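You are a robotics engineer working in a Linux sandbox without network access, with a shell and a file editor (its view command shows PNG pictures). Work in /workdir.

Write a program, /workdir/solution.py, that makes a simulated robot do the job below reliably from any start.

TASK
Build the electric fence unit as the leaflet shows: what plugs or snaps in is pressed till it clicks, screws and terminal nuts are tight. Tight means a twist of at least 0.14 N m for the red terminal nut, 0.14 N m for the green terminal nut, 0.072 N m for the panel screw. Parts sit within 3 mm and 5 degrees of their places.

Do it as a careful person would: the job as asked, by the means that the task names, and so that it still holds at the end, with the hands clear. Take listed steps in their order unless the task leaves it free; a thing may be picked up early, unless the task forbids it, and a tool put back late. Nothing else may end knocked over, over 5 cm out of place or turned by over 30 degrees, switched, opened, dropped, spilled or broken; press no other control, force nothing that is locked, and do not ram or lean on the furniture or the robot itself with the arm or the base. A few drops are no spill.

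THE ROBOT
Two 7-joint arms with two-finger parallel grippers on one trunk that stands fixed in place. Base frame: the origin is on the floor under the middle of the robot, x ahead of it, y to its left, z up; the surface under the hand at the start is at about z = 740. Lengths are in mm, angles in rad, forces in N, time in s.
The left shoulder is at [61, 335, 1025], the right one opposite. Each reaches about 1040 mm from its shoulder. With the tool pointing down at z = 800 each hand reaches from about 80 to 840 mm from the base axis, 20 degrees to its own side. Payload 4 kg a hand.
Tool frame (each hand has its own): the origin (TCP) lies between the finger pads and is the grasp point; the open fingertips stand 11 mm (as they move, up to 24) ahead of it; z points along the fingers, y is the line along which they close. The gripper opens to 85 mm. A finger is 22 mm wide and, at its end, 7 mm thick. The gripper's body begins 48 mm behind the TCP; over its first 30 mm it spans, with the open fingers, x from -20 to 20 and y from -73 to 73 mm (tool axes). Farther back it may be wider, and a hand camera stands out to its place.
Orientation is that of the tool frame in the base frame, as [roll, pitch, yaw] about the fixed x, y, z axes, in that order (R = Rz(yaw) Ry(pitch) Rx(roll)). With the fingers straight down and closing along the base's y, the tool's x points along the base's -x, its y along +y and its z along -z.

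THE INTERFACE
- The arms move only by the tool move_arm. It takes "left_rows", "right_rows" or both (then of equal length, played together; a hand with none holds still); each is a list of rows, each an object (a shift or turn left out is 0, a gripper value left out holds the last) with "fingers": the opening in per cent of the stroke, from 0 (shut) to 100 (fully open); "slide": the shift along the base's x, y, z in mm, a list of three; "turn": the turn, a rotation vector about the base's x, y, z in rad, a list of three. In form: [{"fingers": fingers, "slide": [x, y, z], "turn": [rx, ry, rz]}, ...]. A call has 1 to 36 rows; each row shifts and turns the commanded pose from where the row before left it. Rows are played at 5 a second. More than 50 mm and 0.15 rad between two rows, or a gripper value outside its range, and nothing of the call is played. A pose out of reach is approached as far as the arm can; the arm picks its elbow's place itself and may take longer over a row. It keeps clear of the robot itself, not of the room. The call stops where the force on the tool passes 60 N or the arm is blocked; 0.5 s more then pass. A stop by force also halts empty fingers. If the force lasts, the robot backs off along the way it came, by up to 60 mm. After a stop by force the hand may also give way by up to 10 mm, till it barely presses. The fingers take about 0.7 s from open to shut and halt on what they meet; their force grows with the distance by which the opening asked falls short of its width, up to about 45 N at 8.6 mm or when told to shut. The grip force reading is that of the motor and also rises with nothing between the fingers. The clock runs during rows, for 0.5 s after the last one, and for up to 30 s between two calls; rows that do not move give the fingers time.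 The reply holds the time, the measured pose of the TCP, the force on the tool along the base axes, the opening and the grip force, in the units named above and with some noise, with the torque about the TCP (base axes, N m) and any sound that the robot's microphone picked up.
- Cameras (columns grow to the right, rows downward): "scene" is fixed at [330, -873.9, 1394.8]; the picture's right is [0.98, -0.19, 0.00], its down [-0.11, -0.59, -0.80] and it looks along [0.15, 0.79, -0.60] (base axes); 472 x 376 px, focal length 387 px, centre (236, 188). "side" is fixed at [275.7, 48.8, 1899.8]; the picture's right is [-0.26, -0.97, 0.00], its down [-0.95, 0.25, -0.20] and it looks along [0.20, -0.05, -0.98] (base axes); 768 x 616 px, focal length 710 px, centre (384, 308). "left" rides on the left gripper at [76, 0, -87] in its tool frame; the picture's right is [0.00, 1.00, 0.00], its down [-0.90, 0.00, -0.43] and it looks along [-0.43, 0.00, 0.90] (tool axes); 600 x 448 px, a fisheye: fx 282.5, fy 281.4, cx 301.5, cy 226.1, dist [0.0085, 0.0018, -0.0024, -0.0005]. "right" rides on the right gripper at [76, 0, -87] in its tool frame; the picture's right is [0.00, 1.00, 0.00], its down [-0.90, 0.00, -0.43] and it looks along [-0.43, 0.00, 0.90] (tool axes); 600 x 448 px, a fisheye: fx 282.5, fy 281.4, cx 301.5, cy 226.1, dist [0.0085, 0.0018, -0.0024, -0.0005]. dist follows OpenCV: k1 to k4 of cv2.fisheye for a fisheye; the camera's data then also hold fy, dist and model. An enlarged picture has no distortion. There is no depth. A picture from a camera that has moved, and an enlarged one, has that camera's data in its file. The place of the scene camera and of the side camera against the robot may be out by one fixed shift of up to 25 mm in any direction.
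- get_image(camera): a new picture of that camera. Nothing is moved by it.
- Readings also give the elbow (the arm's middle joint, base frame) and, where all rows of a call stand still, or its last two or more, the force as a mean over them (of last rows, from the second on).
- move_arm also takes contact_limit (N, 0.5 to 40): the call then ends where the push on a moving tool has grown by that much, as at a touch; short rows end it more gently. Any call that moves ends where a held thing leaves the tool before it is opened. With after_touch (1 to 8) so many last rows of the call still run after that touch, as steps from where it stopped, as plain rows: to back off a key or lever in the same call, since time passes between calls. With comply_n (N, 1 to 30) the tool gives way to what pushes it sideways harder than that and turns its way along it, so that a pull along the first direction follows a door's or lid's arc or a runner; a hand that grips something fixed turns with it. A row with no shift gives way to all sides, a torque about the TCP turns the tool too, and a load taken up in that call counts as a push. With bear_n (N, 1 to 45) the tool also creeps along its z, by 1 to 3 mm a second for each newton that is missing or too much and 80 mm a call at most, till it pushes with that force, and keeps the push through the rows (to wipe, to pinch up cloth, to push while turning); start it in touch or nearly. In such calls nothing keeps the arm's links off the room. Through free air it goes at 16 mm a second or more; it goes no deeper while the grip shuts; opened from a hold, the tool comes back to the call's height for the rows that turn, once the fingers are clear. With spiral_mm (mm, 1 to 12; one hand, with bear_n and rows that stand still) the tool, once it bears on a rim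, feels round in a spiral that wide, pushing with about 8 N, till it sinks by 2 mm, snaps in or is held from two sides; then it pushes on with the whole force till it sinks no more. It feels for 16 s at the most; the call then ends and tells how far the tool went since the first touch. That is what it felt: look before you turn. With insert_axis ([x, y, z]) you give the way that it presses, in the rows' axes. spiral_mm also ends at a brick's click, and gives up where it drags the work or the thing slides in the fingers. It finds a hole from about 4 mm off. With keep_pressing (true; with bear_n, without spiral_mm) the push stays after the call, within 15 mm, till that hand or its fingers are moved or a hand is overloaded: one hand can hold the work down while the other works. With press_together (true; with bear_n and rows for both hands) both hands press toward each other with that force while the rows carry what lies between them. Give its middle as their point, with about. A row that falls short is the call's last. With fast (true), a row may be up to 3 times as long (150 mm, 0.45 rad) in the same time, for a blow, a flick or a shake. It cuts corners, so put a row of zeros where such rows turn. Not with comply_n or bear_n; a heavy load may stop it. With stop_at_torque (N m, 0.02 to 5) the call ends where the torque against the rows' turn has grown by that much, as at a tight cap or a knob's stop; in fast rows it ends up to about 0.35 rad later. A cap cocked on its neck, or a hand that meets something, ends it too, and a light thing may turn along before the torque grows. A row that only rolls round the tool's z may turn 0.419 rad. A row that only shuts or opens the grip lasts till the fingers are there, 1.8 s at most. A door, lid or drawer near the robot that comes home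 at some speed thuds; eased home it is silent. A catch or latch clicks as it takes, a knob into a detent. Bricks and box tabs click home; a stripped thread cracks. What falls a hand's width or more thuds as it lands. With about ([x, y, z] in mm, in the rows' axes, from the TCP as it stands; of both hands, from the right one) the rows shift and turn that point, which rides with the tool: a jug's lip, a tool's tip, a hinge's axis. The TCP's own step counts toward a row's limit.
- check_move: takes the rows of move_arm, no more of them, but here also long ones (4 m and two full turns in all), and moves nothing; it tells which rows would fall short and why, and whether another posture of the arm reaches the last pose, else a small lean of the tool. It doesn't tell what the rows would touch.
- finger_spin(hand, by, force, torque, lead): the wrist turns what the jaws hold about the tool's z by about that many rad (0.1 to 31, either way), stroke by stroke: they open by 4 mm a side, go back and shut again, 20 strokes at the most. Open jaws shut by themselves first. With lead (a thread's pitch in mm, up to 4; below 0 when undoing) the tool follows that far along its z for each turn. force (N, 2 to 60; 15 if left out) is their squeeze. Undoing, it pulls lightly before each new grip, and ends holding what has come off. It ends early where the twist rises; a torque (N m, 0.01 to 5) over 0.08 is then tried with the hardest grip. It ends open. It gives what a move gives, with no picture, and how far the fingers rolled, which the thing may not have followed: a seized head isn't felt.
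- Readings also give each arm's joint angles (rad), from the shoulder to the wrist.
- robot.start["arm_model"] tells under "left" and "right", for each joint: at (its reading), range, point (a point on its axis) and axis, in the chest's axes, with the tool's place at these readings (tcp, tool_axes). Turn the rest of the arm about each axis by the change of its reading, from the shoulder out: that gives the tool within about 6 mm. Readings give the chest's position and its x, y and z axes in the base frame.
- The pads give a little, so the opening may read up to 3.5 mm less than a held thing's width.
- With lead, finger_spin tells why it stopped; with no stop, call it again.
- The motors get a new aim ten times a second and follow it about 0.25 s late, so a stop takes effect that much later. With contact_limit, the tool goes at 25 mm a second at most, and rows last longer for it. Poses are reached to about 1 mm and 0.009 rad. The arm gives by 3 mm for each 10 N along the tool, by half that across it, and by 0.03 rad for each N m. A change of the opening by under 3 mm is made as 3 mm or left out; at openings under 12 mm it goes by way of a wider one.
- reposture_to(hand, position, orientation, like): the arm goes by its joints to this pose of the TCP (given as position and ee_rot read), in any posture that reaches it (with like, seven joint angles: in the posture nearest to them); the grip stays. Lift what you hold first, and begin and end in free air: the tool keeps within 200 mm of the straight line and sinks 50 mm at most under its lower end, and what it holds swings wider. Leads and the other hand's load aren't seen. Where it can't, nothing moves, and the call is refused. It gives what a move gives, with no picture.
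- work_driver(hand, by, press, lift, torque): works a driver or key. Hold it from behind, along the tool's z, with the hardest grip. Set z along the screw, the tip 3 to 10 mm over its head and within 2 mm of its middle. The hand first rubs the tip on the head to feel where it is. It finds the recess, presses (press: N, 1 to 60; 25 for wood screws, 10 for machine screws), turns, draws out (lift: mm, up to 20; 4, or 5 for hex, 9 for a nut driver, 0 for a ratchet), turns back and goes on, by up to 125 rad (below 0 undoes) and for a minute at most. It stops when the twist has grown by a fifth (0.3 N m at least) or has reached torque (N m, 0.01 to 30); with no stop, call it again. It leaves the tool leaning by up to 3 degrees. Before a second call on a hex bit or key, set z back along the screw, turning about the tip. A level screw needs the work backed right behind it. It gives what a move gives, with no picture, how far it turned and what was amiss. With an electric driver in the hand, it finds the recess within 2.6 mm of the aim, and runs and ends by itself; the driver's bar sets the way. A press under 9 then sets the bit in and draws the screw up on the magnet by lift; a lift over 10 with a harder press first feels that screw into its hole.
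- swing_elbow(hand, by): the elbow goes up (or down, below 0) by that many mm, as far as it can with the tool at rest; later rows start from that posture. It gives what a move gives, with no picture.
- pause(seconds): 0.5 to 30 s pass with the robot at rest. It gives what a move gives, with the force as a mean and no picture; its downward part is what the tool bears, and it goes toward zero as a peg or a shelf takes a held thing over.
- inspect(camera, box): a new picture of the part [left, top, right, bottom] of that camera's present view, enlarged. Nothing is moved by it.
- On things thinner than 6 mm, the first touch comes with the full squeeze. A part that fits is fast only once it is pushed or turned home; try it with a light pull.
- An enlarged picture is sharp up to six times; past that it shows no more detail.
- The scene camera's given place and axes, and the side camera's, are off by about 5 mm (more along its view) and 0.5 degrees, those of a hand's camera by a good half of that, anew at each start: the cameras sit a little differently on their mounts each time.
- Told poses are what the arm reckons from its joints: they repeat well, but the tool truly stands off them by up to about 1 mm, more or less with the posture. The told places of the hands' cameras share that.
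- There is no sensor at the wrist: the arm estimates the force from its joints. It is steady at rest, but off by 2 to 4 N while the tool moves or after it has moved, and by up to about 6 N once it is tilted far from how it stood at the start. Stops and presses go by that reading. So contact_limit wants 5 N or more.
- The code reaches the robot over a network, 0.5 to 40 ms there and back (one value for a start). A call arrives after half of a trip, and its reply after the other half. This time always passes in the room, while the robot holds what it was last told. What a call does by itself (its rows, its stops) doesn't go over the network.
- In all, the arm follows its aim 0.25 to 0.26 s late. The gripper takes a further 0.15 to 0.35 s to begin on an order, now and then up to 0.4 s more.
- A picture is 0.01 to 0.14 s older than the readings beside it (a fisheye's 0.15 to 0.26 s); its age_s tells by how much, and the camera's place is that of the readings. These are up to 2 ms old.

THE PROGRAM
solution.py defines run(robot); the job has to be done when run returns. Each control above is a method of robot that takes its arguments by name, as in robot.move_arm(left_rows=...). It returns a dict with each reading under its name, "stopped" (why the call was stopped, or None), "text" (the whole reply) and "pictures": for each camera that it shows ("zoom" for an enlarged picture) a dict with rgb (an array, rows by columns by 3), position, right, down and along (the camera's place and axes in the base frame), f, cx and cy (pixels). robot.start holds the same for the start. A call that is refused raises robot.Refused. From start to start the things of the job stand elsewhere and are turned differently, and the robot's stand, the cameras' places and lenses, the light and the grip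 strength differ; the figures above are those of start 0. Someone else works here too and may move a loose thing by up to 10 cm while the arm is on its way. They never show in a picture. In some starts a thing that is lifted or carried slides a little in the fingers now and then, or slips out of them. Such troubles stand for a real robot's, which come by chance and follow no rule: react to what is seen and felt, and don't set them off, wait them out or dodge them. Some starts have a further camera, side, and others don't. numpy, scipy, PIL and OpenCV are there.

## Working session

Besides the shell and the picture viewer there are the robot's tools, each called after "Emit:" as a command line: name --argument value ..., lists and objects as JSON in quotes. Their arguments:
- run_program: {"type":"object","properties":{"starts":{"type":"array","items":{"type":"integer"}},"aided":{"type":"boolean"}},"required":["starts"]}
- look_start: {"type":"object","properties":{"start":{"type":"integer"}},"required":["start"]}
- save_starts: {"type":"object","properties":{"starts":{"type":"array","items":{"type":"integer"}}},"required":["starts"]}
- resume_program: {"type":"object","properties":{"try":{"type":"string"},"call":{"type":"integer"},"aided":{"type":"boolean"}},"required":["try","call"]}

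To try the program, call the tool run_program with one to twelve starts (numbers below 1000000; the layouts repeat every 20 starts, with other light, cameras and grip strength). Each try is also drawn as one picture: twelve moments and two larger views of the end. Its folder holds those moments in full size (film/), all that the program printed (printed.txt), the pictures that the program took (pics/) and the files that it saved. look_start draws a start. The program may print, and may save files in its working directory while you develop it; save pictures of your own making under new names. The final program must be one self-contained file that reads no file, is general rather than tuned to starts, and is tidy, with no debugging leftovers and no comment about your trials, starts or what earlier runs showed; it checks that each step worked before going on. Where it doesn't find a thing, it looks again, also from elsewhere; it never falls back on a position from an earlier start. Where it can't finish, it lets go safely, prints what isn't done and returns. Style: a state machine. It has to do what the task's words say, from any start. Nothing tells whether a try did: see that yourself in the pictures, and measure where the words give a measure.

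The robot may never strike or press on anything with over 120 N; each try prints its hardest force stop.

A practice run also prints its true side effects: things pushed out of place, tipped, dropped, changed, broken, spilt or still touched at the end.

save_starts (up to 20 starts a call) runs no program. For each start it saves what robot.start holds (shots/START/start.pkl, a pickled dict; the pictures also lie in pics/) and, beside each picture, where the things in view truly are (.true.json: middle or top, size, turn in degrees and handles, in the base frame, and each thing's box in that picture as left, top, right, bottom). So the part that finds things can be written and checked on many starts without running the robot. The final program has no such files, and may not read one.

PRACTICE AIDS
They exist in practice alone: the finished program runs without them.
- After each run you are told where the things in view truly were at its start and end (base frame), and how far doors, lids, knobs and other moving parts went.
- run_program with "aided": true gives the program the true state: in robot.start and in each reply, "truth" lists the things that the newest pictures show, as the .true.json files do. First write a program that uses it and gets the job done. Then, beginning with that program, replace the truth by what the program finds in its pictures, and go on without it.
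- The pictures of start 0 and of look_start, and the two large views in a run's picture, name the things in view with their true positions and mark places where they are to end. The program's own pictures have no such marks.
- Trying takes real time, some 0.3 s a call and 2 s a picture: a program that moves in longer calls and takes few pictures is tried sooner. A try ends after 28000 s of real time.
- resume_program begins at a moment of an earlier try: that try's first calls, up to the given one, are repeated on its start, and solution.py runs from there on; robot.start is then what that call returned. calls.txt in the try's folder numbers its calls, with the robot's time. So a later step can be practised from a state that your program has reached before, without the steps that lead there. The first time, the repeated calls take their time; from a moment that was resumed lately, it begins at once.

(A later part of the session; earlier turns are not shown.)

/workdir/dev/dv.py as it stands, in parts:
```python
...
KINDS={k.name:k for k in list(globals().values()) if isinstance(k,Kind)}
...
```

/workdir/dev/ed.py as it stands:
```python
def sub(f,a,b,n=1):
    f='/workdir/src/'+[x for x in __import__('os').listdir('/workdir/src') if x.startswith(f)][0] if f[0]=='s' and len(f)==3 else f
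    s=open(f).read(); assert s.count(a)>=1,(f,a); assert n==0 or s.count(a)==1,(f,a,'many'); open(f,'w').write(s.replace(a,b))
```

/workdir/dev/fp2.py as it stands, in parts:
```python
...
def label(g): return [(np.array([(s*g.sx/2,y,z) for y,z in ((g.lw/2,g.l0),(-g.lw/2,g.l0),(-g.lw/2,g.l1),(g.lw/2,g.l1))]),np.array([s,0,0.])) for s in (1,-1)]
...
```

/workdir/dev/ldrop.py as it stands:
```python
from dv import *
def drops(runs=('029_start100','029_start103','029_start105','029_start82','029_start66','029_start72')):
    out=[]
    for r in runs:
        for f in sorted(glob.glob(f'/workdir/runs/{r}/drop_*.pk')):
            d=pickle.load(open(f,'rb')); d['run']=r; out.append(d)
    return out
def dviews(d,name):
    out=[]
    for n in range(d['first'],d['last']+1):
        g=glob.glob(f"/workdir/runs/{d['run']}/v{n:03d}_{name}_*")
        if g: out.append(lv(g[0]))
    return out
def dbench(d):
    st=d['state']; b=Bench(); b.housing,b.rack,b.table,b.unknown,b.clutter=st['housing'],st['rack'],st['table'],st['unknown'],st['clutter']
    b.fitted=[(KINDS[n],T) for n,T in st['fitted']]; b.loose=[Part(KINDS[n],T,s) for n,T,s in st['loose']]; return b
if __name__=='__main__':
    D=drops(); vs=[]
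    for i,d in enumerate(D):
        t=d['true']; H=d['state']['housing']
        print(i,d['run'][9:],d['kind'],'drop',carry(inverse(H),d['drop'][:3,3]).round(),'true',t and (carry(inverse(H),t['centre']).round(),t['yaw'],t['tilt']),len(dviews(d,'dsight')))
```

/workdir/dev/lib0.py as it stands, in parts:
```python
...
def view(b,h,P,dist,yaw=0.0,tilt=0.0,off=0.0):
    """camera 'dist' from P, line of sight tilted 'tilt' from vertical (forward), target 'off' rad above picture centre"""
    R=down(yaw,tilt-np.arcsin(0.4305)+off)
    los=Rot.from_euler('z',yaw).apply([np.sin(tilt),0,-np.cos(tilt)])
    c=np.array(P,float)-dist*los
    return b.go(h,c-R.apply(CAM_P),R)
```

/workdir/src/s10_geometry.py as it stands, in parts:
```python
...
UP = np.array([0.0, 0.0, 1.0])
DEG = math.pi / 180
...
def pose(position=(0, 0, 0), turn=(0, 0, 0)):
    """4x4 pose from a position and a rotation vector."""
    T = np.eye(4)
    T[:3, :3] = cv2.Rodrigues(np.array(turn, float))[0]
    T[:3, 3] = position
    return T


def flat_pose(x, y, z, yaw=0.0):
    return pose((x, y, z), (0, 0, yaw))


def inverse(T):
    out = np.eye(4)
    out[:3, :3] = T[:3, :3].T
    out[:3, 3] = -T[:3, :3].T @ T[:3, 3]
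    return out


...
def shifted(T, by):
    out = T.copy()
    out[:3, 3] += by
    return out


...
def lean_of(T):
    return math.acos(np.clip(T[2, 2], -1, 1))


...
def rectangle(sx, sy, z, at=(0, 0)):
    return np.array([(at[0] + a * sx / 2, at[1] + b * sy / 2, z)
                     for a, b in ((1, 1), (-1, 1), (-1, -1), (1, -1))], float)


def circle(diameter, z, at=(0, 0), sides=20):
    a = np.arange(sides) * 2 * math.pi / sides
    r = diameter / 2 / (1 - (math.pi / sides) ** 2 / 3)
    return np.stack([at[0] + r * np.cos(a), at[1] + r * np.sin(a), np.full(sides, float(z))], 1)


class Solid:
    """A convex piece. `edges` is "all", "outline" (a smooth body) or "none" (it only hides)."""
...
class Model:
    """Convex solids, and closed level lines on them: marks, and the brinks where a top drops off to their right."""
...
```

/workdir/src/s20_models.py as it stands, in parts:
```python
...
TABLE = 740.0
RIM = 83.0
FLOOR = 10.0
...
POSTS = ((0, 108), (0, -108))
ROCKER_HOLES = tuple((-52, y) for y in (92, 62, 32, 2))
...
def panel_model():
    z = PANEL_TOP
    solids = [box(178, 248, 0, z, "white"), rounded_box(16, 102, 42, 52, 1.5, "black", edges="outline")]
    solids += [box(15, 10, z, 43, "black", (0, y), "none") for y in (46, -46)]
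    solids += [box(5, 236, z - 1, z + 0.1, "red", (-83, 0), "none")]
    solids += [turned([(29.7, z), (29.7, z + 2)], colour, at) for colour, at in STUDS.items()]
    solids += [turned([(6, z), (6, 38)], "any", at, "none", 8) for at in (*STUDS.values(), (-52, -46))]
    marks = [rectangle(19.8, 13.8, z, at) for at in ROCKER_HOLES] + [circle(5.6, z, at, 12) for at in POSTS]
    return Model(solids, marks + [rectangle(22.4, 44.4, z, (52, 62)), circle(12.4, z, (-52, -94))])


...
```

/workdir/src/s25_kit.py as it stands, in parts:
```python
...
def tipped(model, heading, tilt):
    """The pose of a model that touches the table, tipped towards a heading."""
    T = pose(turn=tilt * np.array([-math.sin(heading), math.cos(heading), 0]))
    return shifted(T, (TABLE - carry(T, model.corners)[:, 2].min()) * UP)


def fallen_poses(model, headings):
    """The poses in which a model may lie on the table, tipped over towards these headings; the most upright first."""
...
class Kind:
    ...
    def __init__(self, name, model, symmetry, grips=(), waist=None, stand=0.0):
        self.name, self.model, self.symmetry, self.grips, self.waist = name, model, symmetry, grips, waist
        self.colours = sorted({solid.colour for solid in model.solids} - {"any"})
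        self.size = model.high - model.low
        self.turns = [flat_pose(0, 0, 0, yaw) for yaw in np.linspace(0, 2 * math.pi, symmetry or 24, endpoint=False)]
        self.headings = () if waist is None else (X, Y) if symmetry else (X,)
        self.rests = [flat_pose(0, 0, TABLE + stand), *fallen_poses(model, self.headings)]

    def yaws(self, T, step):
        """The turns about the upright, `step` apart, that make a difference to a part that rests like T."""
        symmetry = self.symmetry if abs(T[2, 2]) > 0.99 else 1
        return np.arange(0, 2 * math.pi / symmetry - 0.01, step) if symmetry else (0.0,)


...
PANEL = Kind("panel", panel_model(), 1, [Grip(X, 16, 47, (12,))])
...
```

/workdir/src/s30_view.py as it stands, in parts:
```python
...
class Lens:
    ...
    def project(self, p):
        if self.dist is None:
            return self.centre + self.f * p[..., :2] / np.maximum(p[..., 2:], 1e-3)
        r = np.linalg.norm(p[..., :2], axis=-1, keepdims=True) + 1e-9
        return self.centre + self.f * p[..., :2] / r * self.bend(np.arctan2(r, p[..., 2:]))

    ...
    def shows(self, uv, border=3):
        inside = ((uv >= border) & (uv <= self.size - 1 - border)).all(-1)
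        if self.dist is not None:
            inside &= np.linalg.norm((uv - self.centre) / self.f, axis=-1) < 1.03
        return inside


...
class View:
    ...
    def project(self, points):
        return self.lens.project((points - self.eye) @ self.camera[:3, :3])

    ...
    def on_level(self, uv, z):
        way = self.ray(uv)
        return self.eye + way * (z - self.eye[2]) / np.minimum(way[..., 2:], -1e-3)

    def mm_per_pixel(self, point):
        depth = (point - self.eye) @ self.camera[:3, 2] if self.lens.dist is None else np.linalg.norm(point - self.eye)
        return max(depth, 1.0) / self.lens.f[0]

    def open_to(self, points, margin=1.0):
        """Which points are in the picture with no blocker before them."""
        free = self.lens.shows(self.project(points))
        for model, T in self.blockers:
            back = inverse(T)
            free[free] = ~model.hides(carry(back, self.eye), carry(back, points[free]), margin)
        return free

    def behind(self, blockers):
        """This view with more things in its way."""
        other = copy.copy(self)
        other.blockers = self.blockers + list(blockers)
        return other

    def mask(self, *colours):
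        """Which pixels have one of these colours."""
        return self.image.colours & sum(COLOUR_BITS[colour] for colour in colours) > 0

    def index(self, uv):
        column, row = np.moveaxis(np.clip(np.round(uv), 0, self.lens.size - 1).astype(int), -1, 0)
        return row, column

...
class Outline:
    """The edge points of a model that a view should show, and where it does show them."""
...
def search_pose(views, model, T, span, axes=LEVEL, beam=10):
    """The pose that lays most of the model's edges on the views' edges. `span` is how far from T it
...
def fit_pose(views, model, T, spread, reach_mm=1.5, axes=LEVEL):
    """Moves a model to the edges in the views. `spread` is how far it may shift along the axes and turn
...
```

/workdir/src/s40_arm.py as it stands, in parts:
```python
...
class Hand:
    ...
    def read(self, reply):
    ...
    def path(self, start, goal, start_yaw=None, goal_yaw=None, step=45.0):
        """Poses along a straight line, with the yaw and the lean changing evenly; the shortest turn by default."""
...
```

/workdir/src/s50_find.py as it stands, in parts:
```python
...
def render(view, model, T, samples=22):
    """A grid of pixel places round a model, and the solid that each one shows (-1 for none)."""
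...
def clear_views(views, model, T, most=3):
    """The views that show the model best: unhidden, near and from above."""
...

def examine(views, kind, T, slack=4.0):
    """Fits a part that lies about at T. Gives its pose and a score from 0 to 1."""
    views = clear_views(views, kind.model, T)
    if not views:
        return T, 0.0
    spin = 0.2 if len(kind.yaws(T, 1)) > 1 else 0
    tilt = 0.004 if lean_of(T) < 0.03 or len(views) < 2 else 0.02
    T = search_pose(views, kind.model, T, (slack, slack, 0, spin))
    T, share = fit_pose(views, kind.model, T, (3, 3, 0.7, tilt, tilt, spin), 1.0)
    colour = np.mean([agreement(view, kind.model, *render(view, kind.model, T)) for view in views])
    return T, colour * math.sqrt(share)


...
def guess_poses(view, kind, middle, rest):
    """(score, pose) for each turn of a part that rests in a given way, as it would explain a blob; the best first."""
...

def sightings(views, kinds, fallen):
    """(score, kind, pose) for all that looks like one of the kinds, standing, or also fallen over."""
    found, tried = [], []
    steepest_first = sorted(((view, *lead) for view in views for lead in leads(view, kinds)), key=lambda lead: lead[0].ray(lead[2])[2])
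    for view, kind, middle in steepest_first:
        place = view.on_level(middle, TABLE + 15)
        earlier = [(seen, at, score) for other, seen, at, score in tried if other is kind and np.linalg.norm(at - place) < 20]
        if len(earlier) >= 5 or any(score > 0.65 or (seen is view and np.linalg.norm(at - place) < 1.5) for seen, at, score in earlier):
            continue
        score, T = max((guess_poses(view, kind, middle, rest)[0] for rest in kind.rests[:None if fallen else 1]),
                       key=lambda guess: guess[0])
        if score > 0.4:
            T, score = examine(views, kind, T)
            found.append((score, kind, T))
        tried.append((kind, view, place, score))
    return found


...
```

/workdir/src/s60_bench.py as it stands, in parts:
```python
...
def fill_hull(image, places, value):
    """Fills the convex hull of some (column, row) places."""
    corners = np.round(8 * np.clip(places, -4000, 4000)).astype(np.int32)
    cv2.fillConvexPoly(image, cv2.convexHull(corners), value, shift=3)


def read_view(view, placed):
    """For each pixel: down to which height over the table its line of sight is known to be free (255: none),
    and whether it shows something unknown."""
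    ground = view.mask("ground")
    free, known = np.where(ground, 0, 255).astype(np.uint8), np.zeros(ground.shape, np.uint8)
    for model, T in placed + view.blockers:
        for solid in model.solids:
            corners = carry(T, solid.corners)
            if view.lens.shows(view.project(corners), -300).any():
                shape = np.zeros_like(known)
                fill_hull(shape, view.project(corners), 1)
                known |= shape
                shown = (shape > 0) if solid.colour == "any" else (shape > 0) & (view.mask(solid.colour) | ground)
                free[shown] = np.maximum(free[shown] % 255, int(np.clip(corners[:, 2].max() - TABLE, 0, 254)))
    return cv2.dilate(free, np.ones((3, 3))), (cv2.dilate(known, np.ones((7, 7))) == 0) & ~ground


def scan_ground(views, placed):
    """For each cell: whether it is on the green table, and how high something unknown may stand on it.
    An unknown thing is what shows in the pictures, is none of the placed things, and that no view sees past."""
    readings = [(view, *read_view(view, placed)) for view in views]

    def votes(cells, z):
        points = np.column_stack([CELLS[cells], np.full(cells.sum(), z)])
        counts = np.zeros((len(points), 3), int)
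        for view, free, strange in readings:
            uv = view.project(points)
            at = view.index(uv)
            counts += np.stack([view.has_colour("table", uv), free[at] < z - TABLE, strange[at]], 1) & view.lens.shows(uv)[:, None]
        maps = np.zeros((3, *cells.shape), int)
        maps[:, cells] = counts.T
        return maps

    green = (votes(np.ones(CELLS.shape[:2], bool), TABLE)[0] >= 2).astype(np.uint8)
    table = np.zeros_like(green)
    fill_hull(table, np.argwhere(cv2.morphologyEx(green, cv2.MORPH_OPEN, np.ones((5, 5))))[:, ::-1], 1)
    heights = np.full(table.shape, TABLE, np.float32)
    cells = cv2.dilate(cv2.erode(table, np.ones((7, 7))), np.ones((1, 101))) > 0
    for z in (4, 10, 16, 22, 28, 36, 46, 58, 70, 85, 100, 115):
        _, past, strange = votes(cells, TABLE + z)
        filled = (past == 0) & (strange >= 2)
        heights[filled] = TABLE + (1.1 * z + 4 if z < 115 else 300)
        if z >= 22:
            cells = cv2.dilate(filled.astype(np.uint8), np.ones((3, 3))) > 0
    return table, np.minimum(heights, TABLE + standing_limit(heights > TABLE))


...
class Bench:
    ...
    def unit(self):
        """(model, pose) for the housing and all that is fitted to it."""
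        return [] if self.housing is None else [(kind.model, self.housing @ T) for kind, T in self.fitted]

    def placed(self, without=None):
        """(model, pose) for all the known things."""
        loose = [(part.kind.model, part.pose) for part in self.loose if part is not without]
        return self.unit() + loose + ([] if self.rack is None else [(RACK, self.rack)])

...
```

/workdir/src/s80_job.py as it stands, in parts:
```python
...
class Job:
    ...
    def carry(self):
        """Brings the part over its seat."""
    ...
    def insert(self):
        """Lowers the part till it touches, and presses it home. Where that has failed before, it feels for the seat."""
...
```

View /workdir/pics/m.png

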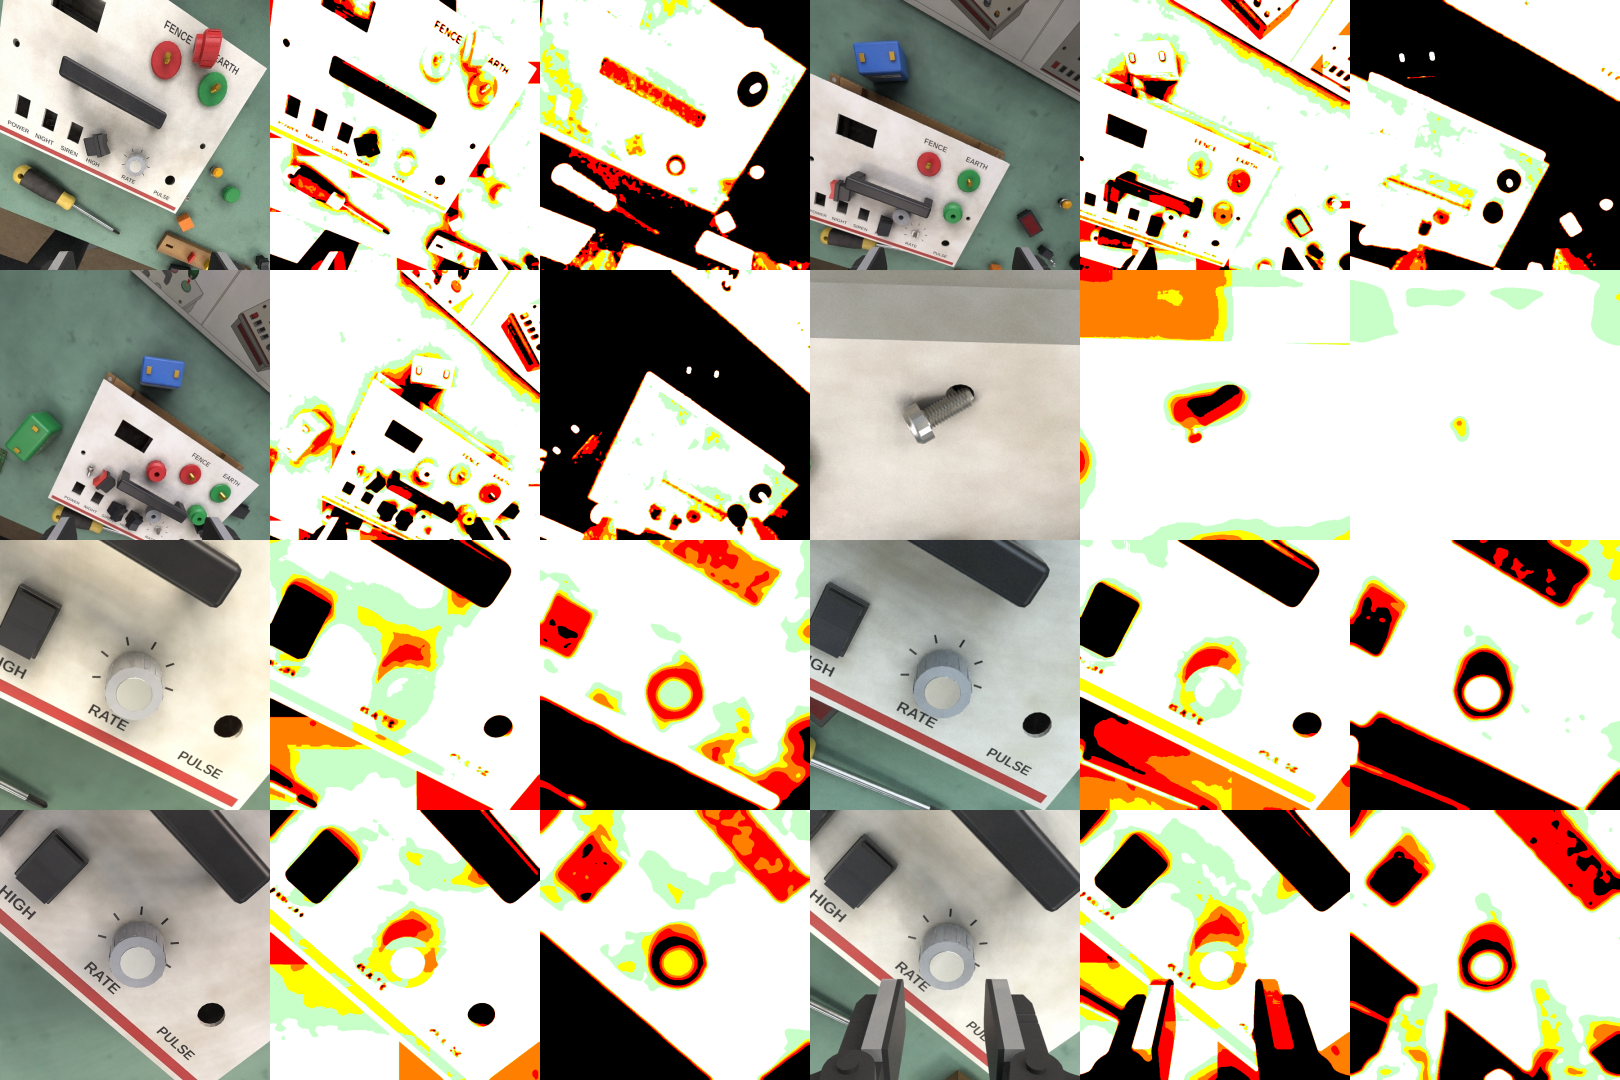

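```bash
cd /workdir && python3 - <<'E'
import sys; sys.path.insert(0,'dev')
from ed import sub
sub('s20','''    marks = [rectangle(19.8, 13.8, z, at) for at in ROCKER_HOLES] + [circle(5.6, z, at, 12) for at in POSTS]
    return Model(solids, marks + [rectangle(22.4, 44.4, z, (52, 62)), circle(12.4, z, (-52, -94))])
''','''    holes = [rectangle(19.8, 13.8, z, at) for at in ROCKER_HOLES] + [circle(5.6, z, at, 12) for at in POSTS]
    holes += [rectangle(22.4, 44.4, z, (52, 62)), circle(12.4, z, (-52, -94))]
    return Model(solids + [Solid(np.vstack([hole, hole - UP]), "any", "none") for hole in holes], holes)
''')
sub('s60','''def read_view(view, placed):
    """For each pixel: down to which height over the table its line of sight is known to be free (255: none),
    and whether it shows something unknown."""
    ground = view.mask("ground")
    free, known = np.where(ground, 0, 255).astype(np.uint8), np.zeros(ground.shape, np.uint8)
    for model, T in placed + view.blockers:
        for solid in model.solids:
            corners = carry(T, solid.corners)
            if view.lens.shows(view.project(corners), -300).any():
                shape = np.zeros_like(known)
                fill_hull(shape, view.project(corners), 1)
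                known |= shape
                shown = (shape > 0) if solid.colour == "any" else (shape > 0) & (view.mask(solid.colour) | ground)
                free[shown] = np.maximum(free[shown] % 255, int(np.clip(corners[:, 2].max() - TABLE, 0, 254)))
    return cv2.dilate(free, np.ones((3, 3))), (cv2.dilate(known, np.ones((7, 7))) == 0) & ~ground
''','''def silhouettes(view):
    """For each solid that stands in a view's way: its colour, the height of its top and its pixels."""
    for model, T in view.blockers:
        for solid in model.solids:
            corners = carry(T, solid.corners)
            if view.lens.shows(view.project(corners), -300).any():
                shape = np.zeros(view.lens.size[::-1], np.uint8)
                fill_hull(shape, view.project(corners), 1)
                yield solid.colour, corners[:, 2].max(), shape


def read_view(view):
    """For each pixel: down to which height over the table its line of sight is known to be free (255: none),
    and whether it shows something unknown."""
    ground = view.mask("ground")
    free, known = np.where(ground, 0, 255).astype(np.uint8), np.zeros(ground.shape, np.uint8)
    for colour, top, shape in silhouettes(view):
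        known |= shape
        shown = (shape > 0) if colour == "any" else (shape > 0) & (view.mask(colour) | ground)
        free[shown] = np.maximum(free[shown] % 255, int(np.clip(top - TABLE, 0, 254)))
    return cv2.dilate(free, np.ones((3, 3))), (cv2.dilate(known, np.ones((7, 7))) == 0) & ~ground


def read_strays(view, kind):
    """For each pixel: 1 where it shows something stray in a kind's colours, -1 where it cannot show that kind, else 0.
    On white, grey things stand out only by being darker or bluer than what is round them."""
    def patch(mm):
        return np.ones((int(mm / view.mm_per_pixel(view.on_level(view.lens.centre, TABLE + RIM))) | 1,) * 2, np.uint8)

    soft = cv2.medianBlur(view.image.rgb, len(patch(2.6))).astype(np.float32) + 4
    value, tint = soft.max(2), np.log(soft[..., 2] / soft[..., 0])
    white = view.mask("white") & (value > 0.7 * cv2.morphologyEx(value, cv2.MORPH_CLOSE, patch(34)))
    white &= tint < np.median(np.r_[0, tint[white]]) + 0.05
    own, known = view.mask(*kind.colours) & ~white, view.mask("ground") | white
    plain = known.copy()
    for colour, _, shape in silhouettes(view):
        if colour != "white":
            known |= (cv2.dilate(shape, patch(4)) > 0) & (colour == "any" or view.mask(colour))
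    stray = cv2.morphologyEx((own & ~known).astype(np.uint8), cv2.MORPH_OPEN, patch(1.5))
    stray = ndimage.binary_fill_holes(cv2.morphologyEx(stray, cv2.MORPH_CLOSE, patch(4)))
    return np.where(stray, 1, np.where(plain | (known & ~own), -1, 0))


def carve(views, kind, centre, span):
    """The lumps of space within `span` of a centre in which the views show something stray in a kind's colours:
    for each, how far it fills that kind's size, and its points. The fullest first."""
    cell, readings = max(kind.size.mean() / 10, 1.5), [read_strays(view, kind) for view in views]
    x, y, z = (np.arange(c - s, c + s, cell) for c, s in zip(centre, span))
    z = z[z > TABLE + 1.5]
    filled = np.zeros((len(x), len(y), len(z)), bool)
    for k, level in enumerate(z):
        points = np.stack(np.meshgrid(x, y, [level], indexing="ij"), -1)[:, :, 0]
        votes = np.array([reading[view.index(view.project(points))] for view, reading in zip(views, readings)])
        likely = (votes > 0).sum(0) >= 2
        votes = votes[:, likely] * np.array([view.open_to(points[likely], 1.5) for view in views])
        filled[likely, k] = ((votes > 0).sum(0) >= 2) & (votes >= 0).all(0)
    side = sum(solid.volume for solid in kind.model.solids) ** (1 / 3)
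    fullness = ndimage.uniform_filter(filled.astype(np.float32), round(side / cell), mode="constant") * filled
    labels, lumps = ndimage.label(filled)[0], []
    while fullness.max() > 0.15 and len(lumps) < 6:
        peak = np.unravel_index(fullness.argmax(), filled.shape)
        cells = np.argwhere(labels == labels[peak])
        cells = cells[cell * np.linalg.norm(cells - peak, axis=1) < 0.6 * np.linalg.norm(kind.size)]
        lumps.append((fullness[peak], (x[0], y[0], z[0]) + cell * cells))
        fullness[tuple(cells.T)] = 0
    return lumps
''')
sub('s60','readings = [(view, *read_view(view, placed)) for view in views]','readings = [(view, *read_view(view.behind(placed))) for view in views]')
E
cd dev && cat > x12.py <<'E'
from ldrop import *
import time,PIL.Image
D=drops(); idx=list(map(int,sys.argv[1:])) or range(len(D))
for i in idx:
    d=D[i]; b=dbench(d); kind=KINDS[d['kind']]; t=d['true']; H=b.housing
    if kind is PANEL: continue
    inv=inverse(H); print(i,kind.name,'true',t and (carry(inv,t['centre']).round(),t['tilt']))
    for name in ('dsearch','dunit','dsight'):
        vs=dviews(d,name)
        for v in vs: v.blockers=[x for x in v.blockers if x[0].high[2]<30 and x[0].low[2]<-50]+b.placed()
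        if not vs: continue
        t0=time.time()
        if name=='dsight': L=carve(vs,kind,np.array(t['centre']),np.full(3,kind.size.max()+8))
        else: L=carve(vs,kind,carry(H,70*UP),(110,145,70))
        print('   ',name,f'{time.time()-t0:.1f}s',*[f'{s:.2f}{carry(inv,p.mean(0)).round()}{np.ptp(p,axis=0).round() if name=="dsight" else ""}' for s,p in L[:4]],flush=True)
E
python3 x12.py
```

```text
0 red nut true None
    dsearch 0.8s 0.91[ 70. -59. 101.] 0.31[ 75. -72.  92.] 0.29[ 71. -56. 109.] 0.22[ 82. -60. 117.]
    dunit 0.6s 0.92[ 70. -59. 101.] 0.32[ 69. -57. 109.] 0.28[ 75. -48. 117.] 0.28[ 77. -48. 112.]
1 black rocker true (array([-52.,   3.,  95.]), 79)
    dsearch 0.7s 0.39[-53.   2. 102.] 0.16[106.  59.  22.]
    dunit 0.8s 0.41[-54.   3. 102.] 0.34[103.  45.  22.] 0.29[102.  46.  39.] 0.17[103.  57.  17.]
    dsight 0.3s 0.26[-52.   2.  98.][31. 28. 20.]
2 knob true None
    dsearch 1.2s 0.66[-51. -45. 103.] 0.44[-53.   4. 102.] 0.36[-71.  70. 130.] 0.17[-64.   3.  91.]
    dunit 1.2s 0.68[-51. -45. 103.] 0.49[-54.   3. 102.] 0.43[103.  44.  21.] 0.36[102.  45.  39.]
3 screw true (array([   4., -106.,   90.]), 67)
    dsearch 3.5s 1.00[-50. -48. 110.] 0.99[-46. -46.  95.] 0.96[-52. -52.  98.] 0.92[-55.  12.  95.]
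    dunit 2.0s 1.00[-51. -45. 110.] 1.00[-46. -43.  95.] 0.98[-47. -42. 117.] 0.93[-57.   5. 102.]
    dsight 0.3s 0.39[   7. -103.   90.][9. 8. 4.]
4 black rocker true (array([ -35., -111.,   95.]), 79)
    dsearch 0.9s 0.91[ -35. -108.  100.] 0.43[-52.   4. 101.] 0.36[102.  41.  32.] 0.30[104.  43.  17.]
    dunit 0.9s 0.90[ -34. -107.  100.] 0.44[-55.   3. 101.] 0.35[103.  45.  22.] 0.32[ -32. -102.  109.]
    dsight 0.4s 0.84[ -36. -111.   97.][26. 26. 22.] 0.37[ -36. -123.   98.][0. 0. 0.] 0.26[ -43. -123.   98.][0. 0. 0.] 0.20[ -25. -123.  100.][0. 0. 0.]
5 lamp true None
    dsearch 1.1s 1.00[-33. -92.  98.] 0.45[-54. -97. 107.] 0.35[-33. -92. 106.] 0.33[-55.   6.  98.]
    dunit 1.3s 1.00[-32. -91.  99.] 0.64[-30. -87. 108.] 0.52[-54.   3. 102.] 0.50[102.  46.  22.]
6 green nut true None
    dsearch 0.6s 0.86[  28. -112.  102.] 0.22[  30. -112.  110.] 0.16[  41. -101.  118.]
    dunit 0.5s 0.88[  27. -112.  103.] 0.41[  27. -109.  114.]
7 screw true (array([ -20., -103.,   95.]), 21)
    dsearch 2.9s 1.00[-54.   8.  98.] 1.00[-50.   3. 109.] 1.00[-35. -98.  94.] 1.00[-35. -90.  98.]
    dunit 2.9s 1.00[-51. -45. 110.] 1.00[-46. -43.  95.] 1.00[-35. -97.  94.] 1.00[-35. -89.  99.]
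    dsight 0.4s 1.00[-37. -88.  95.][15. 18. 15.] 1.00[-35. -97.  97.][18. 18. 20.] 1.00[-32. -90.  99.][22. 21. 22.] 1.00[-27. -98.  95.][20. 16. 15.]
8 black rocker true (array([-47.,  61.,  95.]), 79)
    dsearch 0.8s 0.92[-30. -91.  99.] 0.44[-29. -85. 109.] 0.44[-53.   3. 102.] 0.43[-44.  60. 100.]
    dunit 1.0s 0.97[-31. -91.  99.] 0.47[-29. -87. 108.] 0.43[-55.   3. 101.] 0.37[-43.  61. 101.]
    dsight 0.3s 0.39[-43.  59.  97.][26. 26. 20.]
9 display true (array([-29., -35., 100.]), 75)
    dsearch 0.6s 0.66[-32. -37. 102.] 0.57[ 70. -58. 105.] 0.50[-31. -91. 100.] 0.28[-34. -49. 112.]
    dunit 0.7s 0.57[ 70. -59. 103.] 0.55[-30. -90. 101.] 0.36[-24. -29. 105.] 0.35[-38. -21. 105.]
    dsight 0.4s 0.84[-32. -35. 103.][43. 49. 46.] 0.36[-51.  -1. 100.][33. 30. 30.] 0.34[-51. -33. 100.][0. 0. 3.] 0.32[-33. -87.  97.][30. 16. 23.]
10 red rocker true (array([-54.,  91.,  95.]), 82)
    dsearch 1.2s 0.95[-34. -28. 100.] 0.75[-33. -85.  98.] 0.70[-33. -23. 114.] 0.60[-27. -41.  98.]
    dunit 1.7s 0.98[-30. -91.  99.] 0.98[ 70. -59. 102.] 0.66[-29. -21.  99.] 0.57[-19. -43. 100.]
    dsight 0.3s 0.50[-54.  84. 101.][28. 37. 31.] 0.37[-48.  72. 100.][28. 31. 28.]
11 green nut true None
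    dsearch 0.7s 0.92[  4. -83. 100.] 0.28[  7. -82. 109.] 0.19[ -0. -84. 122.] 0.19[  2. -84. 124.]
    dunit 0.7s 0.92[  4. -82. 100.] 0.23[  5. -79. 108.]
12 red rocker true (array([-24.,  63.,  95.]), 79)
    dsearch 0.9s 0.98[-24.  63.  99.] 0.33[-24.  66. 108.] 0.30[-36.  67. 107.] 0.26[106.  75.  30.]
    dunit 0.9s 0.98[-24.  61. 100.] 0.51[105.  66.  20.] 0.41[105.  64.  36.] 0.36[-22.  60. 108.]
    dsight 0.3s 0.96[-24.  61.  99.][24. 28. 28.]
13 black rocker true (array([-52.,  -1.,  95.]), 20)
    dsearch 0.9s 0.88[-24.  59.  99.] 0.52[-52.  -5. 102.] 0.32[106.  64.  29.] 0.26[-34.  60. 110.]
    dunit 0.9s 0.87[-24.  59.  99.] 0.56[105.  64.  20.] 0.53[-51.  -5. 102.] 0.44[105.  62.  37.]
    dsight 0.3s 0.43[-53.  -6.  98.][24. 20. 20.] 0.20[-40.  -5. 100.][0. 0. 0.] 0.15[-40.  -5. 105.][0. 0. 0.]
14 knob true None
    dsearch 1.7s 0.88[-28. -19.  99.] 0.87[-25.  58. 101.] 0.48[105.  57.  30.] 0.47[-39. -14. 101.]
    dunit 1.4s 0.94[-27. -18. 100.] 0.89[-24.  59. 100.] 0.56[106.  65.  19.] 0.55[-49.  -6. 102.]
15 black rocker true (array([  -6., -103.,   99.]), 180)
    dsearch 1.4s 0.82[-24.  58. 100.] 0.76[  -7. -101.  101.] 0.46[104.  58.  36.] 0.44[-51.  -7. 101.]
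    dunit 1.1s 0.88[-24.  59.  99.] 0.72[  -7. -101.  101.] 0.54[105.  65.  20.] 0.52[-48.  -6. 102.]
    dsight 0.3s 0.81[  -6. -102.   99.][28. 33. 28.]
16 screw true None
    dsearch 2.9s 1.00[-36. -14.  94.] 1.00[-30. -22.  96.] 1.00[-26. -22. 105.] 1.00[-25. -17.  94.]
    dunit 3.1s 1.00[-51.  -6. 102.] 1.00[-43.  -5. 109.] 1.00[-30. -21.  94.] 1.00[-28. -19. 102.]
17 display true (array([  27., -189.,   10.]), 180)
    dsearch 0.6s 0.45[ -4. -97. 101.] 0.29[-22.  63. 103.] 0.16[-105.   57.   85.] 0.16[  6. -86. 115.]
    dunit 0.6s 0.48[-23.  61. 101.] 0.44[ -4. -95. 103.] 0.30[-41.  -9. 102.] 0.27[104.  64.  24.]
    dsight 0.3s 0.68[  27. -191.   14.][30. 49. 30.]
18 black rocker true (array([-52.,  28.,  93.]), 49)
    dsearch 1.1s 0.85[-24.  59.  99.] 0.77[ -6. -95. 101.] 0.59[-47.  -5. 102.] 0.54[-52.  23. 100.]
    dunit 1.1s 0.88[-24.  59.  99.] 0.82[ -5. -96. 101.] 0.54[105.  64.  20.] 0.52[-48.  -6. 101.]
    dsight 0.3s 0.42[-26.  54. 100.][13. 11. 26.] 0.39[-53.  22.  97.][26. 20. 22.] 0.37[-49.   0. 106.][33. 18. 35.] 0.20[-60.   0. 113.][0. 0. 0.]
19 red nut true None
    dsearch 0.6s 0.96[ 31.  14. 100.] 0.25[ 34.  13. 108.]
    dunit 0.6s 0.94[ 30.  14. 100.] 0.35[-24.  69.  98.] 0.22[ 29.  15. 108.]
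20 screw true (array([-18.,  89.,  90.]), 78)
    dsearch 2.3s 1.00[-57. -10.  94.] 1.00[-57.  20.  94.] 1.00[-47.  -8.  98.] 1.00[-41.  -4. 108.]
    dunit 3.5s 1.00[-57.  20.  95.] 1.00[-55.  -6. 102.] 1.00[-43.  -8.  98.] 1.00[-40.  -5. 109.]
    dsight 0.3s 0.91[-27.  68.  95.][12. 14. 15.] 0.54[-24.  67. 100.][16. 10. 20.] 0.42[-17.  89.  90.][14.  6.  6.]
21 lamp true (array([-47., -99.,  95.]), 48)
    dsearch 1.5s 0.98[ -6. -96.  99.] 0.88[-20.  60. 101.] 0.53[  3. -92. 106.] 0.48[-52.  17. 100.]
    dunit 1.7s 0.98[-19.  61.  99.] 0.94[ -6. -95. 100.] 0.72[ -3. -92. 110.] 0.64[-49.  -5. 103.]
    dsight 0.3s 0.50[ -43. -105.   97.][16. 16. 22.] 0.23[-39. -98.  93.][0. 0. 0.] 0.20[ -49. -102.  105.][0. 0. 0.] 0.20[-16. -95.  98.][ 4. 18. 27.]
22 transformer true (array([ 38., -56.,  51.]), 90)
    dsearch 1.0s 1.00[ 45. -74.  46.] 0.85[ 45. -70.  83.] 0.61[ 48. -42.  51.] 0.43[  43. -105.   94.]
    dunit 1.2s 1.00[ 42. -77.  46.] 0.92[ 41. -66.  84.] 0.85[ 50. -39.  46.] 0.46[ 50. -32.  80.]
    dsight 0.5s 1.00[ 45. -69.  45.][84. 94. 74.] 0.85[ 48. -78.  75.][74. 79. 74.] 0.77[ 49. -29.  41.][69. 69. 74.] 0.51[ 53. -41.  75.][59. 84. 74.]
23 capacitor true (array([ 30., -57.,  91.]), 90)
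    dsearch 0.6s 1.00[ 26. -63.  67.] 0.94[ 35. -56. 104.] 0.67[ 23. -78.  40.] 0.45[ 11. -63.  42.]
    dunit 0.6s 1.00[ 32. -59.  83.] 0.99[ 37. -75.  45.] 0.62[ 34. -53. 113.] 0.39[ 21. -25. 120.]
    dsight 0.4s 0.87[ 28. -55.  76.][58. 71. 89.] 0.81[ 30. -56.  91.][0. 0. 0.] 0.79[ 34. -61.  87.][0. 0. 0.] 0.66[ 34. -69.  87.][0. 0. 0.]
24 battery true (array([58., 40., 61.]), 90)
    dsearch 0.4s 0.89[54. 40. 51.] 0.63[59. 42. 79.] 0.41[43. 13. 55.]
    dunit 0.4s 0.84[58. 43. 66.] 0.47[43. 35. 33.] 0.42[60. 58. 42.] 0.29[48. 13. 33.]
    dsight 0.3s 0.75[55. 41. 59.][55. 93. 93.] 0.24[57. 42. 81.][44. 82. 55.] 0.17[ 69.  57. 119.][22. 11. 16.]
25 board true (array([-43.,  36.,  50.]), 8)
    dsearch 0.7s 1.00[-45.  27.  41.] 1.00[49. 52. 47.] 1.00[53. 37. 83.] 0.98[-38. -65.  31.]
    dunit 0.7s 1.00[-42.  35.  42.] 1.00[49. 68. 43.] 1.00[54. 32. 60.] 1.00[ 52. -80.  47.]
    dsight 0.4s 1.00[-41.  39.  46.][ 59. 112.  79.] 1.00[38. 55. 50.][ 59. 105.  92.] 0.96[36. 30. 54.][ 59. 112.  99.] 0.94[-34.  21.  84.][53. 92. 99.]
26 siren true (array([ -9., -38.,  34.]), 102)
    dsearch 1.6s 0.99[-20. -58.  34.] 0.90[ 59. -94.  53.] 0.82[-13. -52.  62.] 0.74[ 64. -14.  39.]
    dunit 2.0s 1.00[ 47. -69.  76.] 1.00[ 50. -89.  43.] 1.00[  6. -43.  34.] 0.98[ 44. -44. 104.]
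    dsight 0.4s 0.91[-14. -37.  35.][76. 76. 56.] 0.85[-19. -53.  55.][64. 72. 56.] 0.58[-18. -65.  34.][64. 52. 56.] 0.50[ 11. -22.  31.][52. 56. 56.]
27 battery true (array([40., 69., 37.]), 0)
    dsearch 0.4s 0.82[44. 71. 49.] 0.50[48. 69. 75.] 0.27[ 14. 101.  25.]
    dunit 0.4s 0.89[43. 72. 48.] 0.53[43. 63. 73.] 0.27[27. 30. 44.] 0.27[21. 73. 98.]
    dsight 0.4s 0.80[40. 69. 47.][44. 87. 82.] 0.35[43. 58. 66.][38. 71. 76.]
28 board true (array([-64., 106., 100.]), 0)
    dsearch 0.7s 1.00[-63. 102.  77.] 1.00[48. 62. 45.] 1.00[51. 68. 79.] 0.74[-44. -68.  50.]
    dunit 0.7s 1.00[-59.  96.  82.] 1.00[47. 64. 47.] 0.93[46. 72. 68.] 0.67[ 51. -87.  60.]
    dsight 0.4s 1.00[-54.  96.  73.][ 92. 105. 125.] 0.71[26. 95. 47.][40. 59. 86.] 0.62[-58. 116.  78.][ 86.  86. 125.] 0.58[-41.  96.  52.][72. 99. 79.]
29 siren true (array([-41., -73.,  38.]), 126)
    dsearch 1.2s 0.99[-41. -75.  33.] 0.76[ 64. -29.  35.] 0.64[ 60. -97.  41.] 0.45[63.  8. 32.]
    dunit 1.4s 0.97[-42. -73.  34.] 0.76[ 65. -28.  35.] 0.66[ 62. -96.  58.] 0.64[65. 92. 40.]
    dsight 0.4s 1.00[-39. -73.  34.][72. 56. 56.] 0.59[-31. -74.  51.][56. 44. 56.] 0.39[-58. -85.  30.][44. 52. 48.] 0.28[ -51. -103.   40.][0. 0. 8.]
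31 siren true (array([-43., -81.,  42.]), 0)
    dsearch 2.0s 1.00[-54. -89.  36.] 1.00[-49. -88.  70.] 0.91[-41. -75.  35.] 0.84[-43. -82. 100.]
    dunit 2.2s 1.00[-54. -89.  36.] 1.00[-50. -76.  63.] 0.97[-44. -59.  97.] 0.96[-42. -70.  36.]
    dsight 0.5s 1.00[-52. -80.  35.][56. 76. 56.] 0.92[-38. -91.  49.][64. 56. 76.] 0.79[-47. -72.  61.][64. 72. 56.] 0.60[-34. -75.  34.][52. 60. 56.]
32 relay true (array([ -4., -77.,  23.]), 39)
    dsearch 0.8s 0.92[-45. -82.  55.] 0.80[-50. -88.  32.] 0.68[-39. -76.  78.] 0.68[ -5. -78.  29.]
    dunit 0.9s 0.92[-44. -81.  56.] 0.78[-49. -88.  33.] 0.75[-39. -74.  78.] 0.69[ -5. -77.  31.]
    dsight 0.3s 0.65[ -5. -78.  28.][17. 39. 36.] 0.26[  0. -84.  40.][0. 0. 0.] 0.24[-37. -87.  48.][10. 34. 29.] 0.23[ -6. -72.  36.][17. 29. 36.]
33 red fuse true (array([-54., -33.,  13.]), 90)
    dsearch 1.2s 1.00[-58. -32.  22.] 0.90[-57. -30.  33.] 0.33[-49. -29.  36.] 0.32[-48. -27.  44.]
    dunit 1.2s 1.00[-56. -32.  23.] 0.86[-54. -31.  35.] 0.44[-53. -22.  33.] 0.39[-51. -28.  49.]
    dsight 0.3s 0.85[-55. -33.  19.][16. 20. 21.]
34 yellow fuse true (array([-245.,   87., -737.]), 90)
    dsearch 1.9s 1.00[-46. -82.  51.] 1.00[-44. -80.  67.] 0.98[-46. -82.  33.] 0.97[-44. -94.  22.]
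    dunit 2.3s 1.00[-49. -88.  36.] 1.00[-46. -83.  52.] 1.00[-42. -79.  68.] 0.94[-37. -74.  83.]
36 red fuse true (array([-42.,  21.,  40.]), 138)
    dsearch 1.1s 0.74[-40.  24.  48.] 0.40[-41.  24.  41.] 0.21[-41.  18.  60.] 0.18[-36.  15.  65.]
    dunit 1.2s 0.78[-38.  24.  49.] 0.43[-41.  25.  41.] 0.26[-30.  27.  41.] 0.21[-37.  15.  61.]
    dsight 0.3s
37 yellow fuse true (array([-49., -34.,  13.]), 90)
    dsearch 1.2s 0.95[-47. -38.  20.] 0.49[-46. -33.  30.] 0.43[-45. -35.  31.] 0.41[-50. -34.  33.]
    dunit 1.3s 0.83[-47. -37.  21.] 0.48[-45. -31.  22.] 0.41[-42. -33.  33.] 0.38[-41. -33.  32.]
    dsight 0.5s 0.89[-48. -38.  21.][21. 16. 22.] 0.32[-43. -42.  25.][0. 0. 0.] 0.31[-46. -37.  28.][20. 16. 22.] 0.26[-42. -29.  19.][0. 0. 0.]
```

```bash
cd /workdir && python3 - <<'E'
import sys; sys.path.insert(0,'dev')
from ed import sub
s=open('src/s60_bench.py').read()
a=s.index('def carve('); b=s.index('def scan_ground(')
s=s[:a]+'''def strays(views, kind, housing):
    """(fullness, middle) for the lumps of space, in or on the unit, in which the views show something stray in a kind's
    colours. The fullness, from 0 to 1, tells how far such a lump fills that kind's size."""
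    cell, readings = max(kind.size.mean() / 10, 1.5), [read_strays(view, kind) for view in views]
    x, y, z = np.arange(-95, 95, cell), np.arange(-130, 130, cell), np.arange(FLOOR, RIM + 50, cell)
    filled = np.zeros((len(x), len(y), len(z)), np.float32)
    for k, level in enumerate(z):
        points = carry(housing, np.stack(np.meshgrid(x, y, [level], indexing="ij"), -1)[:, :, 0])
        votes = np.array([reading[view.index(view.project(points))] for view, reading in zip(views, readings)])
        likely = (votes > 0).sum(0) >= 2
        votes = votes[:, likely] * np.array([view.open_to(points[likely], 1.5) for view in views])
        filled[likely, k] = ((votes > 0).sum(0) >= 2) & (votes >= 0).all(0)
    side = round(sum(solid.volume for solid in kind.model.solids) ** (1 / 3) / cell)
    fullness = ndimage.uniform_filter(filled, side, mode="constant")
    depth = ndimage.gaussian_filter(filled, side / 2, mode="constant")
    peaks = (depth == ndimage.maximum_filter(depth, 2 * side + 1)) & (fullness > 0.25)
    return [(fullness[i, j, k], carry(housing, (x[i], y[j], z[k]))) for i, j, k in np.argwhere(peaks)]


'''+s[b:]
open('src/s60_bench.py','w').write(s)
sub('s25','''        self.rests = [flat_pose(0, 0, TABLE + stand), *fallen_poses(model, self.headings)]
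''','''        self.rests = [flat_pose(0, 0, TABLE + stand), *fallen_poses(model, self.headings)]
        slants = itertools.product(self.headings, np.arange(1, 8) * math.pi / 8) if self.headings else \\
            itertools.product(np.arange(6) * math.pi / 3, (0.25,))
        self.attitudes = [tipped(model, *slant) for slant in ((X, 0), *slants, *[(X, math.pi)] * bool(self.headings))]
''')
sub('s50','''def examine(views, kind, T, slack=4.0):
    """Fits a part that lies about at T. Gives its pose and a score from 0 to 1."""
    views = clear_views(views, kind.model, T)
    if not views:
        return T, 0.0
    spin = 0.2 if len(kind.yaws(T, 1)) > 1 else 0
    tilt = 0.004 if lean_of(T) < 0.03 or len(views) < 2 else 0.02
    T = search_pose(views, kind.model, T, (slack, slack, 0, spin))
    T, share = fit_pose(views, kind.model, T, (3, 3, 0.7, tilt, tilt, spin), 1.0)
''','''def examine(views, kind, T, slack=4.0, askew=False):
    """Fits a part that lies about at T: as high and as tilted as that, unless it may be askew.
    Gives its pose and a score from 0 to 1."""
    views = clear_views(views, kind.model, T)
    if not views:
        return T, 0.0
    spin = 0.2 if len(kind.yaws(T, 1)) > 1 else 0
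    tilt = 0.15 if askew else 0.004 if lean_of(T) < 0.03 or len(views) < 2 else 0.02
    T = search_pose(views, kind.model, T, (slack, slack, slack * askew, spin))
    T, share = fit_pose(views, kind.model, T, (3, 3, 3 if askew else 0.7, tilt, tilt, spin), slack / 3 if askew else 1.0)
''')
sub('s50','''def sightings(''','''def disentangle(views, kind, T):
    """Tries all attitudes for a part that is about at T and may lie askew on other things.
    Gives the pose that accounts for the most edges, and its score."""
    grid, solid = render(views[0], kind.model, T)
    height, fits = carry(T, kind.model.middle)[2], []
    for attitude in kind.attitudes:
        rest = shifted(attitude, (height - carry(attitude, kind.model.middle)[2]) * UP)
        for _, guess in guess_poses(views[0], kind, grid[solid >= 0].mean(0), rest)[:4]:
            found, score = examine(views, kind, guess, 3 + kind.size.mean() / 4, True)
            fits.append((score * sum(Outline(view, kind.model, found).expected for view in views) ** 0.25, found, score))
    return max(fits, key=lambda fit: fit[0])[1:]


def sightings(''')
E
cd dev && cat > x12.py <<'E'
from ldrop import *
import time,PIL.Image
D=drops(); idx=list(map(int,sys.argv[1:])) or range(len(D))
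for i in idx:
    d=D[i]; b=dbench(d); kind=KINDS[d['kind']]; t=d['true']; H=b.housing
    inv=inverse(H)
    def get(name):
        vs=dviews(d,name)
        for v in vs: v.blockers=[x for x in v.blockers if x[0].high[2]<30 and x[0].low[2]<-50]+b.unit()
        return vs
    if not t or not get('dsight'): continue
    c=np.array(t['centre'],float); t0=time.time()
    if kind is PANEL: T=shifted(d['drop'],(TABLE+45-d['drop'][2,3])*UP); f=0
    else:
        L=strays(get('dsearch'),kind,H)
        if not L: print(i,kind.name,'none'); continue
        f,m=min(L,key=lambda l:np.linalg.norm(l[1]-c)); T=pose(m-kind.model.middle)
    t1=time.time(); vs=get('dsight')[:3]
    F,score=disentangle(vs,kind,T)
    print(i,kind.name,f'full {f:.2f}','start err',(carry(T,kind.model.middle)-c).round(),'end err',(carry(F,kind.model.middle)-c).round(),'tilt',round(lean_of(F)/DEG),t['tilt'],f'score {score:.2f}',f'{t1-t0:.0f}+{time.time()-t1:.0f}s',flush=True)
    pickle.dump(F,open(f'/tmp/fit{i}.pk','wb'))
E
(python3 x12.py $(seq 0 2 38) > /tmp/a.txt 2>&1 &  python3 x12.py $(seq 1 2 38) > /tmp/b.txt 2>&1; wait); sort -n /tmp/a.txt /tmp/b.txt
```

```text
Still running in the background as job /tmp/bash_jobs.1000/92b083e30730 (pid 15048).
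```

```bash
sort -n /tmp/a.txt /tmp/b.txt
```

```text
1 black rocker full 0.38 start err [-2. -1.  7.] end err [-1.  0. -0.] tilt 79 79 score 0.40 1+61s
3 screw full 0.86 start err [-48. -13.   3.] end err [-48. -12.   3.] tilt 0 67 score 0.00 2+0s
4 black rocker full 0.90 start err [-1.  2.  5.] end err [-1. -0. -0.] tilt 79 79 score 0.56 1+61s
7 screw full 1.00 start err [-10.  10.   4.] end err [-20.   4.   7.] tilt 155 21 score 0.15 2+11s
8 black rocker full 0.43 start err [ 2. -2.  7.] end err [ 0. -0. -0.] tilt 79 79 score 0.50 1+68s
9 display full 0.65 start err [-3. -3.  2.] end err [-1.  0. -1.] tilt 74 75 score 0.31 1+68s
10 red rocker full 0.52 start err [ 0. -6.  7.] end err [-0. -1. -0.] tilt 82 82 score 0.44 2+83s
12 red rocker full 0.92 start err [-1. -0.  5.] end err [ 0. -1. -0.] tilt 78 79 score 0.45 1+90s
13 black rocker full 0.51 start err [ 1. -4.  7.] end err [ 0. -1. -1.] tilt 21 20 score 0.49 1+91s
15 black rocker full 0.75 start err [-2.  2.  3.] end err [ 0.  0. -1.] tilt 180 180 score 0.50 2+92s
17 display full 0.44 start err [-29.  92.  92.] end err [-31.  93.  92.] tilt 0 180 score 0.00 0+1s
18 black rocker full 0.58 start err [  5. -31.   9.] end err [  0. -29.   1.] tilt 21 49 score 0.39 2+98s
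20 screw full 1.00 start err [ -2. -30.   6.] end err [ -9. -28.   5.] tilt 92 78 score 0.17 2+9s
21 lamp full 0.45 start err [ 3. -4.  3.] end err [ 0. -1. -1.] tilt 48 48 score 0.44 4+40s
22 transformer full 1.00 start err [  6. -15.   4.] end err [ 1.  1. -1.] tilt 90 90 score 0.17 0+69s
23 capacitor full 0.99 start err [ -4.  -7. -27.] end err [-1. -0. -4.] tilt 94 90 score 0.31 1+66s
24 battery full 0.92 start err [ 0. -1. -7.] end err [ 0. -0. -1.] tilt 90 90 score 0.52 0+41s
25 board full 1.00 start err [ 1.  6. -7.] end err [ 0.  0. -1.] tilt 8 8 score 0.15 0+29s
26 siren full 0.94 start err [ -9. -19.   8.] end err [-13.  -3.  23.] tilt 156 102 score 0.13 1+20s
27 battery full 0.86 start err [ 2.  3. 11.] end err [ 1.  0. -0.] tilt 0 0 score 0.44 1+48s
28 board full 1.00 start err [  9. -19. -18.] end err [ 1.  1. -1.] tilt 0 0 score 0.42 0+27s
29 siren full 0.98 start err [ 2. -1. -4.] end err [ -0.   8. -17.] tilt 176 126 score 0.17 1+23s
31 siren full 1.00 start err [-4. -5. 12.] end err [ 0. -1.  0.] tilt 1 0 score 0.17 1+24s
```

```bash
sleep 120; sort -n /tmp/a.txt /tmp/b.txt | tail -9; pgrep -f x12.py
```

```text
28 board full 1.00 start err [  9. -19. -18.] end err [ 1.  1. -1.] tilt 0 0 score 0.42 0+27s
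29 siren full 0.98 start err [ 2. -1. -4.] end err [ -0.   8. -17.] tilt 176 126 score 0.17 1+23s
30 panel full 0.00 start err [ -2.  -0. -23.] end err [ 1. -0.  0.] tilt 0 0 score 0.74 0+28s
31 siren full 1.00 start err [-4. -5. 12.] end err [ 0. -1.  0.] tilt 1 0 score 0.17 1+24s
32 relay full 0.66 start err [-1.  0.  9.] end err [ 5. -1.  5.] tilt 140 39 score 0.25 1+64s
33 red fuse full 0.97 start err [-4.  0.  9.] end err [-7.  1. -1.] tilt 70 90 score 0.27 1+47s
35 panel full 0.00 start err [  1.  -0. -23.] end err [-0.  0.  0.] tilt 0 0 score 0.74 0+34s
36 red fuse full 0.69 start err [2. 4. 6.] end err [ 1.  1. -1.] tilt 138 138 score 0.39 1+53s
37 yellow fuse full 0.92 start err [ 0. -3.  6.] end err [ 0.  1. -1.] tilt 90 90 score 0.57 2+65s
15053
```

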